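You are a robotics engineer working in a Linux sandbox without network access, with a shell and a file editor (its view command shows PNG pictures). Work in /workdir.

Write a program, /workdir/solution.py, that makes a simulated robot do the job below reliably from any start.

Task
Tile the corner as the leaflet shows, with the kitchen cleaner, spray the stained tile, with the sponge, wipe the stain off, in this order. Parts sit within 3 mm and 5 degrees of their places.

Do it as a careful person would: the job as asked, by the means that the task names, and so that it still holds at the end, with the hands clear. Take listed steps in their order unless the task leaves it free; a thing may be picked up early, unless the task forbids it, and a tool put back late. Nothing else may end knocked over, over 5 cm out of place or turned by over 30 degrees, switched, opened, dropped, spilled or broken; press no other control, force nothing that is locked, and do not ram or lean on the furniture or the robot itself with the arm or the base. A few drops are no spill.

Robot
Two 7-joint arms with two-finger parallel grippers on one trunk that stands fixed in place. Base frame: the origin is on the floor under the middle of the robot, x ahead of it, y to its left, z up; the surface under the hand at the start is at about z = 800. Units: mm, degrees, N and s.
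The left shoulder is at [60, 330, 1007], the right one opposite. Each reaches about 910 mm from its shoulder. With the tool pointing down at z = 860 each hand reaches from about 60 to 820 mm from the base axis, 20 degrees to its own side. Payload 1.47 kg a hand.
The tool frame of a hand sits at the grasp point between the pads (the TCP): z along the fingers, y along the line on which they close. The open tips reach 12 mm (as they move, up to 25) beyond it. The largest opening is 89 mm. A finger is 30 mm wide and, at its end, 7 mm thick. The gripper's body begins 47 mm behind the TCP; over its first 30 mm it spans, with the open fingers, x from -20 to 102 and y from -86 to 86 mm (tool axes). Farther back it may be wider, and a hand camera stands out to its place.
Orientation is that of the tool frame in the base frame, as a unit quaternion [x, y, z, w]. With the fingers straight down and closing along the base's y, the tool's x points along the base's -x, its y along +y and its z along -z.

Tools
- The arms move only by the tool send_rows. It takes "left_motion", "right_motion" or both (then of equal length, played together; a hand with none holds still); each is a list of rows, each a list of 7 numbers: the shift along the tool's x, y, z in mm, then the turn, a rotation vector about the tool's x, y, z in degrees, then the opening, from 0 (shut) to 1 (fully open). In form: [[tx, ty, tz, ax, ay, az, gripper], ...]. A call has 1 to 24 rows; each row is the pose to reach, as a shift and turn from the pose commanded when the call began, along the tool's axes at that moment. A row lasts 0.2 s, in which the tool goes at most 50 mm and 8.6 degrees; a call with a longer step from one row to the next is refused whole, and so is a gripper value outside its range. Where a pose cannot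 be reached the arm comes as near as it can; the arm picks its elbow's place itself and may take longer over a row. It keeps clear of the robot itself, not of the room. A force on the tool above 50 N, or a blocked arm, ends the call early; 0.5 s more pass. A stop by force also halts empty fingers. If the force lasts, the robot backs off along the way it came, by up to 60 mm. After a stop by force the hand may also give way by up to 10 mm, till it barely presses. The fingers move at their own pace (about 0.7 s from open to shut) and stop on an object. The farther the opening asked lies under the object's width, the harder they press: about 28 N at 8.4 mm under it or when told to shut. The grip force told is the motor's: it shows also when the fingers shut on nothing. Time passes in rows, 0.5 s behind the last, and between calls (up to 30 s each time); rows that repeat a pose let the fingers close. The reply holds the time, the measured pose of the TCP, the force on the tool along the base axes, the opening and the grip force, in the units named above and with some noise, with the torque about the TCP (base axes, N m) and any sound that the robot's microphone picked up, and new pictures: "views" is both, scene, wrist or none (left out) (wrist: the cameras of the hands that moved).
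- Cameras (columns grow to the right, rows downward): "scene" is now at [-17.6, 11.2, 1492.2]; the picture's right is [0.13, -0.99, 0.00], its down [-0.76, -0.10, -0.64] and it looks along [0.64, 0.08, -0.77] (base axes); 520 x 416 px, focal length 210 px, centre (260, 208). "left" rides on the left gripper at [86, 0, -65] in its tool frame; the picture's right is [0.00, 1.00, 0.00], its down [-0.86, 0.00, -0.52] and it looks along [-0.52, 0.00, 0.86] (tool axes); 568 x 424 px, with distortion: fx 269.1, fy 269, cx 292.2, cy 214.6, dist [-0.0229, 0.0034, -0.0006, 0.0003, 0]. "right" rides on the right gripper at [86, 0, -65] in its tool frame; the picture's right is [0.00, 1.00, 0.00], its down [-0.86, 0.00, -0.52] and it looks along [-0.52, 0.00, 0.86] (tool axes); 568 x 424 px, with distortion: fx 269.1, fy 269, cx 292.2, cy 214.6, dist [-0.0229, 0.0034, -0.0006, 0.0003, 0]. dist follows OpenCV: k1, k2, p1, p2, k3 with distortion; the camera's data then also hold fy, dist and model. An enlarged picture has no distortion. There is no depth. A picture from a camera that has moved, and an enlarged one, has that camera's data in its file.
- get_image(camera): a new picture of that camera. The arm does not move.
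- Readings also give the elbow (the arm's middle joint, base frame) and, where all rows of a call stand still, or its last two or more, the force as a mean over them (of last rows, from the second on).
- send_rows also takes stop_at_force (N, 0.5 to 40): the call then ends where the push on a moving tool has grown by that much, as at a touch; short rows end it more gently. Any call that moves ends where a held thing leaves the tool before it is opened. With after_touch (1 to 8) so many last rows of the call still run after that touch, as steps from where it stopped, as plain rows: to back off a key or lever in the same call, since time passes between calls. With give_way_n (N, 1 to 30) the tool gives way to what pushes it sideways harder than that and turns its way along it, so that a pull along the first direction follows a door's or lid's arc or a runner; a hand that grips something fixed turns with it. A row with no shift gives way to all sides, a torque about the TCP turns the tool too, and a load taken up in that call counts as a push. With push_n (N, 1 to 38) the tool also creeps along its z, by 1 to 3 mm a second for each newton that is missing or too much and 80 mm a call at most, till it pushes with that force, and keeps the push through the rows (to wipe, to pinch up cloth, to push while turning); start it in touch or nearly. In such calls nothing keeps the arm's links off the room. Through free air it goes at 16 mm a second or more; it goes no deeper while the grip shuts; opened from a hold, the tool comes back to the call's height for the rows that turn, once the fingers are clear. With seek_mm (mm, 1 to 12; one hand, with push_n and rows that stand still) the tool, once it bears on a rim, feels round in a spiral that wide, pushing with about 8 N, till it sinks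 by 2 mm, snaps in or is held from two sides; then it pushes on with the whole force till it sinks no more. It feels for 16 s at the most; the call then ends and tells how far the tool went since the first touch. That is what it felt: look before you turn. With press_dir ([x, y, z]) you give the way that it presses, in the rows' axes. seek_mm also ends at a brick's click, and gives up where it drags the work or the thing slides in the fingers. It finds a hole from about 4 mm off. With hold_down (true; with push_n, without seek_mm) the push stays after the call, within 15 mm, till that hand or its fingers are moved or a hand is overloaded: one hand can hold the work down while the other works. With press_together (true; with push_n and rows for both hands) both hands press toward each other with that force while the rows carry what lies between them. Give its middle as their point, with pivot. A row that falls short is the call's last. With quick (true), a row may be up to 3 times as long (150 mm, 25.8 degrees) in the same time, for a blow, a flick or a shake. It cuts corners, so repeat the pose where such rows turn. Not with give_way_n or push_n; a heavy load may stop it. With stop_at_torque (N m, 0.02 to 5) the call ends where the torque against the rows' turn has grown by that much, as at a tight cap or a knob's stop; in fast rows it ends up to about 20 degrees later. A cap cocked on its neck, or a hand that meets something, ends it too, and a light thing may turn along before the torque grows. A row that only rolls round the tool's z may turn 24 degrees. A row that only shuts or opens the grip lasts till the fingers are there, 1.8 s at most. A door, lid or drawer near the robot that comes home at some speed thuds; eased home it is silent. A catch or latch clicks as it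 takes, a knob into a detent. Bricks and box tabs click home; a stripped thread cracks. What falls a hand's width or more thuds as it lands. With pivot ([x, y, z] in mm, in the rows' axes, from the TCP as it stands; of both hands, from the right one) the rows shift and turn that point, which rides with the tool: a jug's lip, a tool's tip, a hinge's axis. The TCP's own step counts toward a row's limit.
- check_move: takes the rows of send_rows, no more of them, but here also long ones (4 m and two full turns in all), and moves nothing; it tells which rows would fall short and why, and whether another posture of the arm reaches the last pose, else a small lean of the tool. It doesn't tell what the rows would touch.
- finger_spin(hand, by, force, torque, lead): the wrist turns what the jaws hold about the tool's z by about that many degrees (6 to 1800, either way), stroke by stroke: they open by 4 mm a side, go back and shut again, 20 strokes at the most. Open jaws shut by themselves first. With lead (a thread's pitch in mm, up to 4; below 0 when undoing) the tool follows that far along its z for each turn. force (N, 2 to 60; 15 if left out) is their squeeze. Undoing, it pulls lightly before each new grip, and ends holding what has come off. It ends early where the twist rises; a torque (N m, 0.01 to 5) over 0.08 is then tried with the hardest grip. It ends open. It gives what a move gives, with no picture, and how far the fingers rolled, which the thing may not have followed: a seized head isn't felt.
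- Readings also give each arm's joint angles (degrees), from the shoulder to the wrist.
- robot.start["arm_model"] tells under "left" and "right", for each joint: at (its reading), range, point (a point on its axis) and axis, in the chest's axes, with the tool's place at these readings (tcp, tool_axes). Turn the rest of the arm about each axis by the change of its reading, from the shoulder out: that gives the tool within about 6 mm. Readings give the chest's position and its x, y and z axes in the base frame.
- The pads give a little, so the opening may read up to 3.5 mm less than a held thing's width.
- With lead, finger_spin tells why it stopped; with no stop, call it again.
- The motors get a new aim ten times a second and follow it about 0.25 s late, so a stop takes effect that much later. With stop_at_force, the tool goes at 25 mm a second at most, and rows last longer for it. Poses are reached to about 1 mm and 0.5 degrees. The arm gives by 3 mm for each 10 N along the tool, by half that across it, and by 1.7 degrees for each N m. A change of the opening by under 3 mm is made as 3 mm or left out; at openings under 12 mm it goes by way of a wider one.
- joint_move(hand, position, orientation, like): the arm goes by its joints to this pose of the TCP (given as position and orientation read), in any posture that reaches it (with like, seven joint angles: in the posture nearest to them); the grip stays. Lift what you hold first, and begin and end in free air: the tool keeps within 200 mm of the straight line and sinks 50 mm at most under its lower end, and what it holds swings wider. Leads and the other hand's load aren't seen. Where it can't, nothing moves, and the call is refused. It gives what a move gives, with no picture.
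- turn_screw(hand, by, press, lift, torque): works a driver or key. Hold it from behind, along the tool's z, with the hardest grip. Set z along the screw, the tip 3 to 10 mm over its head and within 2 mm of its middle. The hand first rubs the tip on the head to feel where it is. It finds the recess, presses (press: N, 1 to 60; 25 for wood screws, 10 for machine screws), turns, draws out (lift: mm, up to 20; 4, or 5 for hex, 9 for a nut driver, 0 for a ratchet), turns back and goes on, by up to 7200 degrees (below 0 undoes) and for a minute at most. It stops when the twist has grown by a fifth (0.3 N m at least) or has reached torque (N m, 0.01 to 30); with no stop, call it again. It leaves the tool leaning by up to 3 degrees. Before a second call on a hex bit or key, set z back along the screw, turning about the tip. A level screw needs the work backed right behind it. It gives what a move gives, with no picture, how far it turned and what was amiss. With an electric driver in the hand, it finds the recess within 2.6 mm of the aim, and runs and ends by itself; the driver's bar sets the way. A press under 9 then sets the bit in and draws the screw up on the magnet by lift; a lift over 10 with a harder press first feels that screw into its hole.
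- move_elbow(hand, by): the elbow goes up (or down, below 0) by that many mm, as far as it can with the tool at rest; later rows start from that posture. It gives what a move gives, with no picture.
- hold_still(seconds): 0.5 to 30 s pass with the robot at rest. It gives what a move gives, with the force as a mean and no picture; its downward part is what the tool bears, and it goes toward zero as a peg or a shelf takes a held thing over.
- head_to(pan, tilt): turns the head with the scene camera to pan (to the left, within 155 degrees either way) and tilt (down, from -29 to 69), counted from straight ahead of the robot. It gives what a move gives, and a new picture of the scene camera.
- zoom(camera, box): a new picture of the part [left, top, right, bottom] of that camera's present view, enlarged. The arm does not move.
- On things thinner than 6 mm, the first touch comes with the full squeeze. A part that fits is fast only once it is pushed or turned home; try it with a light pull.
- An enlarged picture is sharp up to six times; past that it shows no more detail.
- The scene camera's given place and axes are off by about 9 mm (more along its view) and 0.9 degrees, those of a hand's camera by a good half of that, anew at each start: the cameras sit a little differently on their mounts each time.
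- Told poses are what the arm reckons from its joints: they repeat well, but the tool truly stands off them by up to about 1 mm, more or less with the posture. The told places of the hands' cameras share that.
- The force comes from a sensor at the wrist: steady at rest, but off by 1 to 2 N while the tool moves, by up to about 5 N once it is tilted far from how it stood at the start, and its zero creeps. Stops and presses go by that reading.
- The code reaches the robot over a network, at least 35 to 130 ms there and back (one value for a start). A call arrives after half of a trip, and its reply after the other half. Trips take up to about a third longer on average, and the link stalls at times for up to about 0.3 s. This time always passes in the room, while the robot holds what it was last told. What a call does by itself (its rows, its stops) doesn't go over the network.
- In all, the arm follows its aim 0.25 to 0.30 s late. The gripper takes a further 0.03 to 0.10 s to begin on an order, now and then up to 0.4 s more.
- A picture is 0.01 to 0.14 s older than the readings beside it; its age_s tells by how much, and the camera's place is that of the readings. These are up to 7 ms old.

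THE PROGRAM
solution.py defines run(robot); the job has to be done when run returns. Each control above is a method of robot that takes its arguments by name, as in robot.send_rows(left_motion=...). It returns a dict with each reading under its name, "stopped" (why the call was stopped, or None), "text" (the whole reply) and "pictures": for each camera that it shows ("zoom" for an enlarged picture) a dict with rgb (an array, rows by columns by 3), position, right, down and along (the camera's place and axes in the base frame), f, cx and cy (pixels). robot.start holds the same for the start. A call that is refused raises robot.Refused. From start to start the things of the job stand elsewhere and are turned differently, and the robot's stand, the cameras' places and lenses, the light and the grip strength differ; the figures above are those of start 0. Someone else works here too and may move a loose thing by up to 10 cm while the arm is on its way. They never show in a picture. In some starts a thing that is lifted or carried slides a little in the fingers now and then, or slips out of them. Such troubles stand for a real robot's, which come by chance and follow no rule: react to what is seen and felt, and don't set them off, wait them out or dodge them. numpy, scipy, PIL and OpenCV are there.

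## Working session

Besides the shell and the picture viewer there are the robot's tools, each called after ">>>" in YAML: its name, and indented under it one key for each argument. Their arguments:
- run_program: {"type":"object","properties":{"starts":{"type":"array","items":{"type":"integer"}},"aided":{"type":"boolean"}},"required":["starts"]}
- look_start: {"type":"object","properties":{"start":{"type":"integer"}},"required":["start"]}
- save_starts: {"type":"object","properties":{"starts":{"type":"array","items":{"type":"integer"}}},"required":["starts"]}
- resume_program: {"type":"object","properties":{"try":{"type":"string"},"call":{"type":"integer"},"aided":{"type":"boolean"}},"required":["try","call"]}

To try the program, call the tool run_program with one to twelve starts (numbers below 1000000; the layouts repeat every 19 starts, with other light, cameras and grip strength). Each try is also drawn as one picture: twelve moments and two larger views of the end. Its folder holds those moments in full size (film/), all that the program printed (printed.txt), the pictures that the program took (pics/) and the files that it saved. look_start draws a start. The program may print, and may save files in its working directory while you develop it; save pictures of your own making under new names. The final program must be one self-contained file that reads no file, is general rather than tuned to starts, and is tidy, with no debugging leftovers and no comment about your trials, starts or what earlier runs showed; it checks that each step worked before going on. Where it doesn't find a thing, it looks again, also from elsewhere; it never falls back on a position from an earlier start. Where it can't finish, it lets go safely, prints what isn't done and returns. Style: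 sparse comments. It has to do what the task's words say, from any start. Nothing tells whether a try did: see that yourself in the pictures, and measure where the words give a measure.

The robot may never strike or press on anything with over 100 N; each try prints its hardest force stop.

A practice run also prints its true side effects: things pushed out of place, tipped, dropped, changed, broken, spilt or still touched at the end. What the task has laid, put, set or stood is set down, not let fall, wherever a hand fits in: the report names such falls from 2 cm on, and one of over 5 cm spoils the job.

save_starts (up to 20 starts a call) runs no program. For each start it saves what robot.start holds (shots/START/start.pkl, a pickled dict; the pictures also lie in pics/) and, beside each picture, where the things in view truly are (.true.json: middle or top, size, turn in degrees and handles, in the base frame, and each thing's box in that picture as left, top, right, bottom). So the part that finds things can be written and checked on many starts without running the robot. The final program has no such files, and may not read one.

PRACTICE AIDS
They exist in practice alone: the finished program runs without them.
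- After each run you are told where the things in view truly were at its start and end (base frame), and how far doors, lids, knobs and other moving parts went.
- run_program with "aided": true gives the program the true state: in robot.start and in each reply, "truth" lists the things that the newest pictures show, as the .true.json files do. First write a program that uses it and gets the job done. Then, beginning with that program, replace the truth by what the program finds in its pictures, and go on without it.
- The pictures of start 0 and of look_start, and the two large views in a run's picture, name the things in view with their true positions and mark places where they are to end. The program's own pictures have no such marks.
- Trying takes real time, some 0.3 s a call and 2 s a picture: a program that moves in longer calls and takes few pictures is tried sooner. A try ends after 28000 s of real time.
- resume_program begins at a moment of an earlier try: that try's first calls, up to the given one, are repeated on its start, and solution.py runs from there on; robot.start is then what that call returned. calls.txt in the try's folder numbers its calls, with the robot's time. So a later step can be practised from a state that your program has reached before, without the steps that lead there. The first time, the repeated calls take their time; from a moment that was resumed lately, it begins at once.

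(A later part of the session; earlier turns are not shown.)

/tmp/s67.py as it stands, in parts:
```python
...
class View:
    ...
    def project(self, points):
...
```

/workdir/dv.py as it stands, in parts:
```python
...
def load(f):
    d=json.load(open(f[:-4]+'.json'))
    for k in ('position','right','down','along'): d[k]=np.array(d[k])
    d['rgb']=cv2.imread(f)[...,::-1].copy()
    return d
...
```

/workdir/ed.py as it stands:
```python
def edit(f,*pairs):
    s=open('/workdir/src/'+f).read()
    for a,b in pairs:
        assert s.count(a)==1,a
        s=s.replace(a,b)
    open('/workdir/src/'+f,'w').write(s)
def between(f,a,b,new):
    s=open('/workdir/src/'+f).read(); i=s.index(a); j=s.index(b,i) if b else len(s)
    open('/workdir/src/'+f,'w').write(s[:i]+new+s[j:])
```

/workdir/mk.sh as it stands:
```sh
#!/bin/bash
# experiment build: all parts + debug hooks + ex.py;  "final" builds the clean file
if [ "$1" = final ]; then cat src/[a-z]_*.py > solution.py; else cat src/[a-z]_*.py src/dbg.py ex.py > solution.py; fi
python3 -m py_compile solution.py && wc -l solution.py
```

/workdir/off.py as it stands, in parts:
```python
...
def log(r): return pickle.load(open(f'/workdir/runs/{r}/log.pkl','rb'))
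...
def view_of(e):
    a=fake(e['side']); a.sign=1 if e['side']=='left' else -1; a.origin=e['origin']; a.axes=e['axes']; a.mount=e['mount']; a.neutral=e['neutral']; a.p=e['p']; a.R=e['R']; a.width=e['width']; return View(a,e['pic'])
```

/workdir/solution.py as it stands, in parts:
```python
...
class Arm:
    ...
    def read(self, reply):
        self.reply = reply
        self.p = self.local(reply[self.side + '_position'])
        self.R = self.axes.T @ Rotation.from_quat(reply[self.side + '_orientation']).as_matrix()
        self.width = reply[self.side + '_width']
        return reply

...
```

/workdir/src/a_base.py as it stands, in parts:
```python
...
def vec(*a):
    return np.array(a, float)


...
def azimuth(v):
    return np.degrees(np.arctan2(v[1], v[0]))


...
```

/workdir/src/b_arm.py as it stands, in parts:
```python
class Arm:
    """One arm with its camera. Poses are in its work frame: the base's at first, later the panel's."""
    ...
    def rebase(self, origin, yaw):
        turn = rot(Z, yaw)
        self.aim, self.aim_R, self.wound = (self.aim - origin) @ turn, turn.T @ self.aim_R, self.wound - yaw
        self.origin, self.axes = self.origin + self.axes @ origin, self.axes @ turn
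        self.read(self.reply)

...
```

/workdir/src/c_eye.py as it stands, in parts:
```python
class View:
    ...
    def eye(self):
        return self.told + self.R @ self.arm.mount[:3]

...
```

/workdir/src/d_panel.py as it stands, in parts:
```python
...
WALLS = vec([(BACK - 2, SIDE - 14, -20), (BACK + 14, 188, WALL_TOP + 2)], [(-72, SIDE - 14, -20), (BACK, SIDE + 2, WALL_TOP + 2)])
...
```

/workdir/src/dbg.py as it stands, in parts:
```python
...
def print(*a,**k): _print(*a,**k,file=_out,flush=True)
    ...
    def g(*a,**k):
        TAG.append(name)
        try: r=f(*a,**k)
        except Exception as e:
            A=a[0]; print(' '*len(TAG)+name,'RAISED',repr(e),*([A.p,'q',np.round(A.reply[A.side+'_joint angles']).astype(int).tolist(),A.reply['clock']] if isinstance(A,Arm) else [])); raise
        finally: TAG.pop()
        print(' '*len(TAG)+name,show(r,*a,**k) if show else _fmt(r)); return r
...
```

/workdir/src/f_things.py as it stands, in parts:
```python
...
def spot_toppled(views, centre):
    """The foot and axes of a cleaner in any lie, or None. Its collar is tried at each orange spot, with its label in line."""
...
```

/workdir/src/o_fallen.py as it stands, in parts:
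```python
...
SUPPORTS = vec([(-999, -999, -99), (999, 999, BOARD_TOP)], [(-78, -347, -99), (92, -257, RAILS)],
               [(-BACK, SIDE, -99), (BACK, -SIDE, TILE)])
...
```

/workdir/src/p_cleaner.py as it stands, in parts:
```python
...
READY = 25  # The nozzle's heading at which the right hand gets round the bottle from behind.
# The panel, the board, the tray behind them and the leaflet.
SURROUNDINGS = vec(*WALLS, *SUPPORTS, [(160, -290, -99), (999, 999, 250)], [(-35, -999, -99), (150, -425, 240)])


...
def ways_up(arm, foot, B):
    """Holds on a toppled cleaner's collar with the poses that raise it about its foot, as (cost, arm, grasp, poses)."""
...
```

View /workdir/v/a.png

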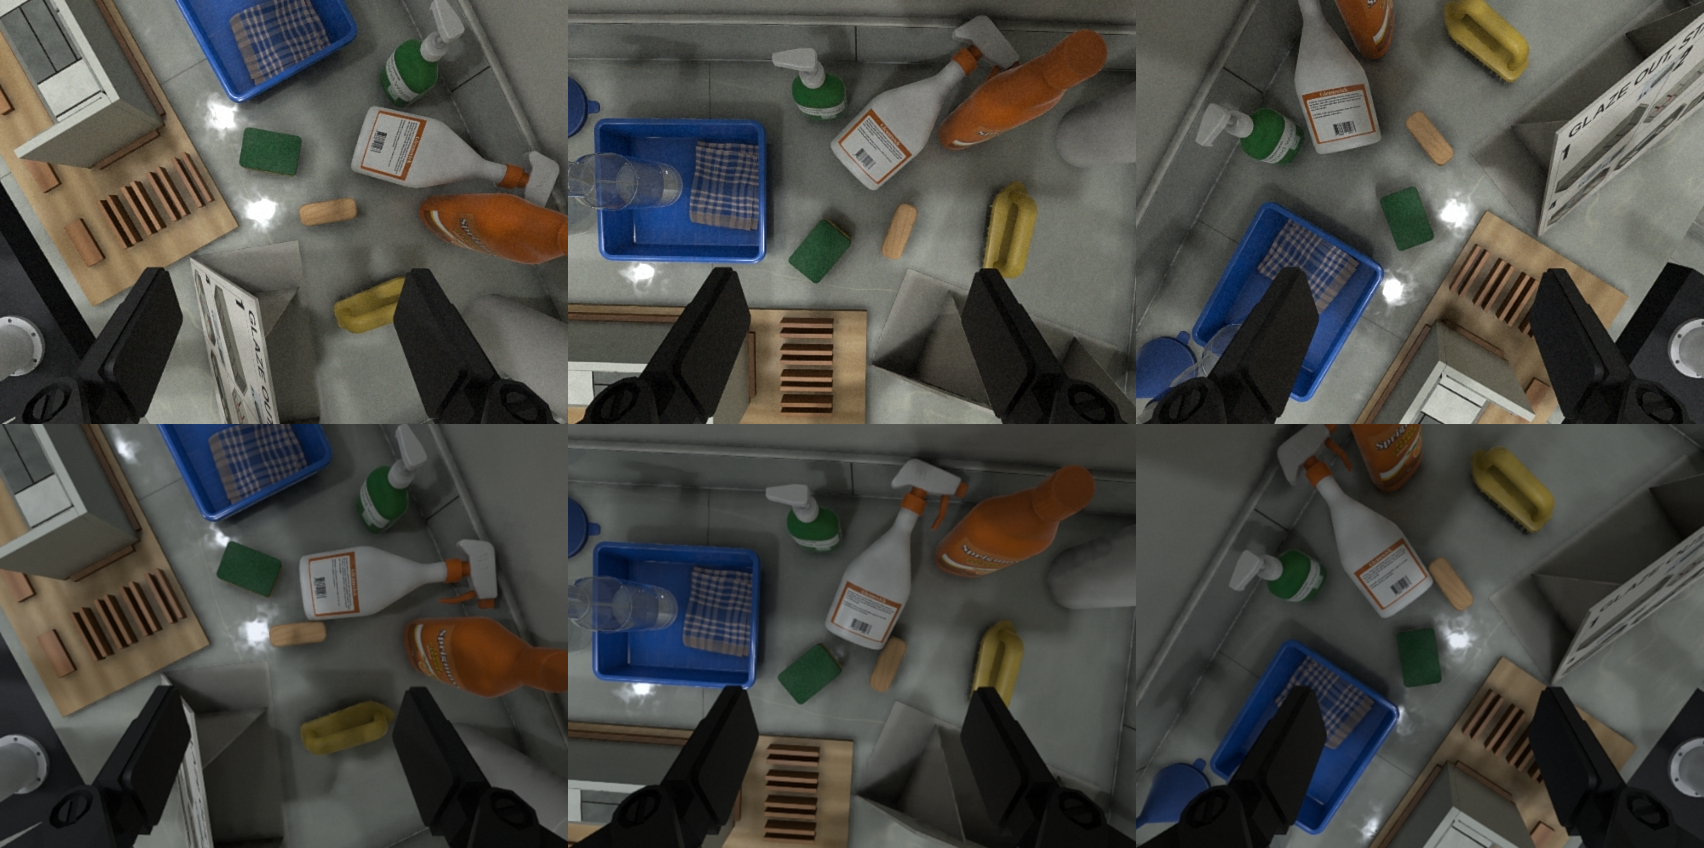

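```bash
cd /workdir && cat off.py | head -30; cat > t_way.py <<'E'
import sys,pickle
from off import *
import off
S=pickle.load(open('shots/10/start.pkl','rb'))
class Rb: start=S
G=ways_up.__globals__
for run in sys.argv[1:]:
    L=log(run); idx=[i for i,e in enumerate(L) if e['tag']=='sight_toppled'][-3:]
    V=[view_of(L[i]) for i in idx]; v=V[1]; d=v.told_axes[:,2]; c=v.eye+d*(20-v.eye[2])/d[2]
    lie=spot_toppled(V,c); arms=[]
    for side in ('right','left'):
        A=Arm(Rb,side); A.rebase(L[idx[0]]['origin'],azimuth(L[idx[0]]['axes'][:,0])); arms.append(A)
    for name,box in (('old',G['SURROUNDINGS']),('none',np.r_[WALLS,SUPPORTS]),('new',vec(*WALLS,*SUPPORTS,[(195,-290,-99),(999,999,150)],[(250,-80,-99),(999,110,280)],[(-35,-999,-99),(150,-425,240)]))):
        keep=G['SURROUNDINGS']; G['SURROUNDINGS']=box
        print(run,name,[(a.side[0],g.angle,g.pitch) for A in arms for c,a,g,w in ways_up(A,*lie)]); G['SURROUNDINGS']=keep
    if run==sys.argv[1]:
        ims=[]
        for v in V:
            im=v.picture['rgb'][...,::-1].copy()
            for x in (160,195,250):
                pts=v.project(vec(*[(x,y,-35) for y in range(-100,500,20)])).astype('i4'); cv2.polylines(im,[pts],False,(0,0,255),1)
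            ims.append(im)
        cv2.imwrite('v/a.png',np.hstack(ims))
E
python3 t_way.py 124_start336 122_start304 124_start330
```

```text
import pickle,time,types,sys,glob
src=''.join(open(f'/workdir/src/{f}').read() for f in sorted(__import__('os').listdir('/workdir/src')) if f[1]=='_' and f[0]<'m')
exec(src)
np.set_printoptions(precision=2,suppress=True,linewidth=170)
def fake(side):
    a=Arm.__new__(Arm); a.side=side; a.origin=np.zeros(3); a.axes=np.eye(3); a.mount=np.zeros(6); a.neutral=np.zeros(3); return a
def mkview(a,l):
    a.p=a.local(l['p']); a.R=a.axes.T@l['R']; a.width=l['width']; return View(a,l['pic'])
RUNS=['029_start10','028_start16','029_start0','029_start2']
def log(r): return pickle.load(open(f'/workdir/runs/{r}/log.pkl','rb'))
def tr(L,name): return [t for l in L if l.get('truth') for t in l['truth'] if t['name']==name]
def calibrated(r,side,L=None):
    L=L or log(r); a=fake(side)
    V=[mkview(a,l) for l in L if l['side']==side and l['tag']=='calib']
    s,o,y=spot_panel(V[:1],835); o,y,q=fit_panel(a,V[:1],o,y,(8,4)); o,y,q=fit_panel(a,V,o,y,(12,8,4,2,1.5))
    a.origin=o; a.axes=rot(Z,y)
    v=mkview(a,[l for l in L if l['side']==side and l['tag']=='calib'][0])
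    a.neutral=np.nanmedian(v.sample(grid(np.zeros(3),0,(50,160),4)),(0,1))
    return a
def glob_(a,p): return a.origin+a.axes@p
def view_of(e):
    a=fake(e['side']); a.sign=1 if e['side']=='left' else -1; a.origin=e['origin']; a.axes=e['axes']; a.mount=e['mount']; a.neutral=e['neutral']; a.p=e['p']; a.R=e['R']; a.width=e['width']; return View(a,e['pic'])Traceback (most recent call last):
  File "/workdir/t_way.py", line 6, in <module>
    G=ways_up.__globals__
      ^^^^^^^
NameError: name 'ways_up' is not defined
```

View /workdir/v/a.png

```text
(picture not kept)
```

```bash
cd /workdir && sed -i "s/^S=pickle.load/exec(''.join(open('src\/'+f).read() for f in ('m_floor.py','n_skirting.py','o_fallen.py','p_cleaner.py')))\nS=pickle.load/" t_way.py && python3 t_way.py 124_start336 122_start304 124_start330 && python3 -c "
import cv2; a=cv2.imread('/workdir/v/a.png'); cv2.imwrite('/workdir/v/a.png',cv2.resize(a,None,fx=0.8,fy=0.8,interpolation=cv2.INTER_AREA))"
```

```text
124_start336 old []
124_start336 none [('l', -95, 42), ('l', -95, 28), ('l', -78, 22), ('l', -110, 22)]
124_start336 new [('l', -110, 22)]
122_start304 old []
122_start304 none [('l', -95, 14)]
122_start304 new []
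124_start330 old [('r', -95, 28), ('l', -95, 28), ('l', -78, 22), ('l', -110, 22)]
124_start330 none [('r', -95, 42), ('r', -95, 28), ('l', -95, 42), ('l', -95, 28), ('l', -78, 22), ('l', -110, 22)]
124_start330 new [('r', -95, 42), ('r', -95, 28), ('l', -95, 42), ('l', -95, 28), ('l', -78, 22), ('l', -110, 22)]
```

View /workdir/v/a.png

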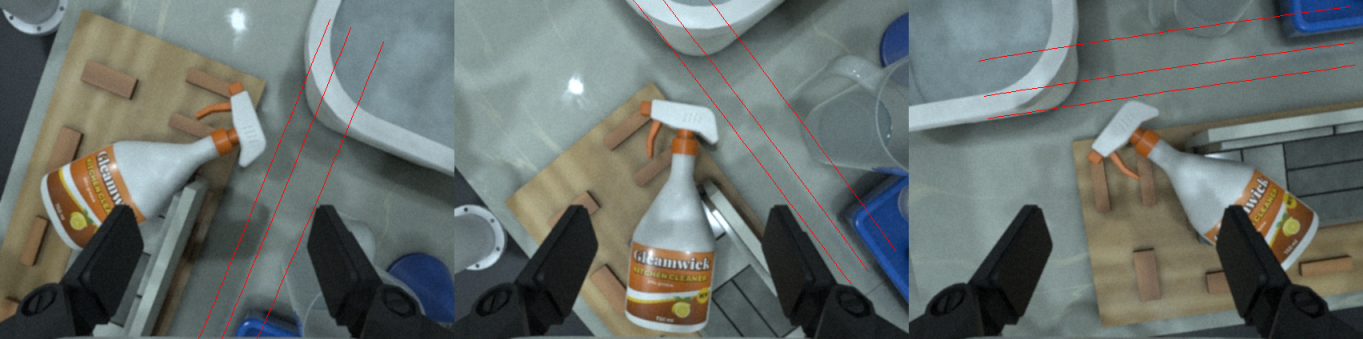

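```bash
cd /workdir && python3 - <<'E'
from ed import *
edit('p_cleaner.py',("""# The panel, the board, the tray behind them and the leaflet.
SURROUNDINGS = vec(*WALLS, *SUPPORTS, [(160, -290, -99), (999, 999, 250)], [(-35, -999, -99), (150, -425, 240)])
""","""# The panel and the board; the tray, the sprayer and the bowl behind them; the leaflet.
SURROUNDINGS = vec(*WALLS, *SUPPORTS, [(205, -290, -99), (999, 999, 150)], [(250, -80, -99), (999, 110, 280)],
                   [(145, 335, -99), (999, 999, 80)], [(-35, -999, -99), (150, -425, 240)])
"""))
E
python3 t_way.py 124_start336 124_start325 124_start331 124_start339 | grep old; ./mk.sh final; awk 'length>130{print FILENAME": "FNR": "length}' solution.py; python3 -m pyflakes solution.py 2>&1 | head; grep -n "print(\|open(\|truth" solution.py; python3 - <<'E'
import ast,re
s=open('/workdir/solution.py').read(); t=ast.parse(s)
names=set()
for n in ast.walk(t):
    if isinstance(n,(ast.FunctionDef,ast.ClassDef)): names.add(n.name)
for n in t.body:
    if isinstance(n,ast.Assign):
        for x in ast.walk(n.targets[0]):
            if isinstance(x,ast.Name): names.add(x.id)
print([n for n in names if len(re.findall(r'\b'+n+r'\b',s))<2])
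E
grep -n "#" solution.py | cut -c1-170; cp solution.py final_125.py; rm -rf src_bak_125; cp -r src src_bak_125
```

```text
124_start336 old [('l', -95, 28), ('l', -110, 22)]
124_start325 old [('l', 95, 42), ('l', 95, 28), ('l', 95, 14), ('l', 78, 22), ('l', 78, 5)]
124_start331 old [('r', -95, 28), ('r', -95, 14), ('r', -78, 22), ('r', -110, 22), ('r', -78, 5), ('l', -95, 42), ('l', -95, 28), ('l', -95, 14), ('l', -78, 22), ('l', -110, 22), ('l', -78, 5), ('l', -110, 5)]
124_start339 old [('l', 95, 42), ('l', 95, 28), ('l', 95, 14), ('l', 78, 22), ('l', 110, 22), ('l', 78, 5), ('l', 110, 5)]
1915 solution.py
python3.13: No module named pyflakes
1910:        print(f'Not done: {", ".join(name for name, _ in steps)} ({trouble}).')
1915:            print(f'The {arm.side} hand could not be cleared ({trouble}).')
[]
89:        # The last joint tells which way round the wrist is wound.
295:            # A tile that snaps down into its place can stop the arm by the jolt.
408:# The panel's frame: origin in the middle of its floor, x toward the back wall.
690:# The cleaner's neck, collar, trigger, nozzle and head, from the middle of its foot, and which of them are orange.
874:        # The narrow tiles lie by the basin: held off their middle, they keep the camera clear of it.
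1163:        # A touch on the floor tiles tells how far the tile hangs out of the fingers.
1213:# The leaflet to the right of the board, and what stands behind the board.
1334:        # One finger first raises the edge till there is room to reach deeper.
1484:READY = 25  # The nozzle's heading at which the right hand gets round the bottle from behind.
1485:# The panel and the board; the tray, the sprayer and the bowl behind them; the leaflet.
1533:BY_BODY = Grasp(vec(-16, 0, 112), 0, 15, 89, 56, -60)  # Held here, the bottle balances when it is tipped.
1597:    # The bottle may have slid down till its head rests on the fingers.
```

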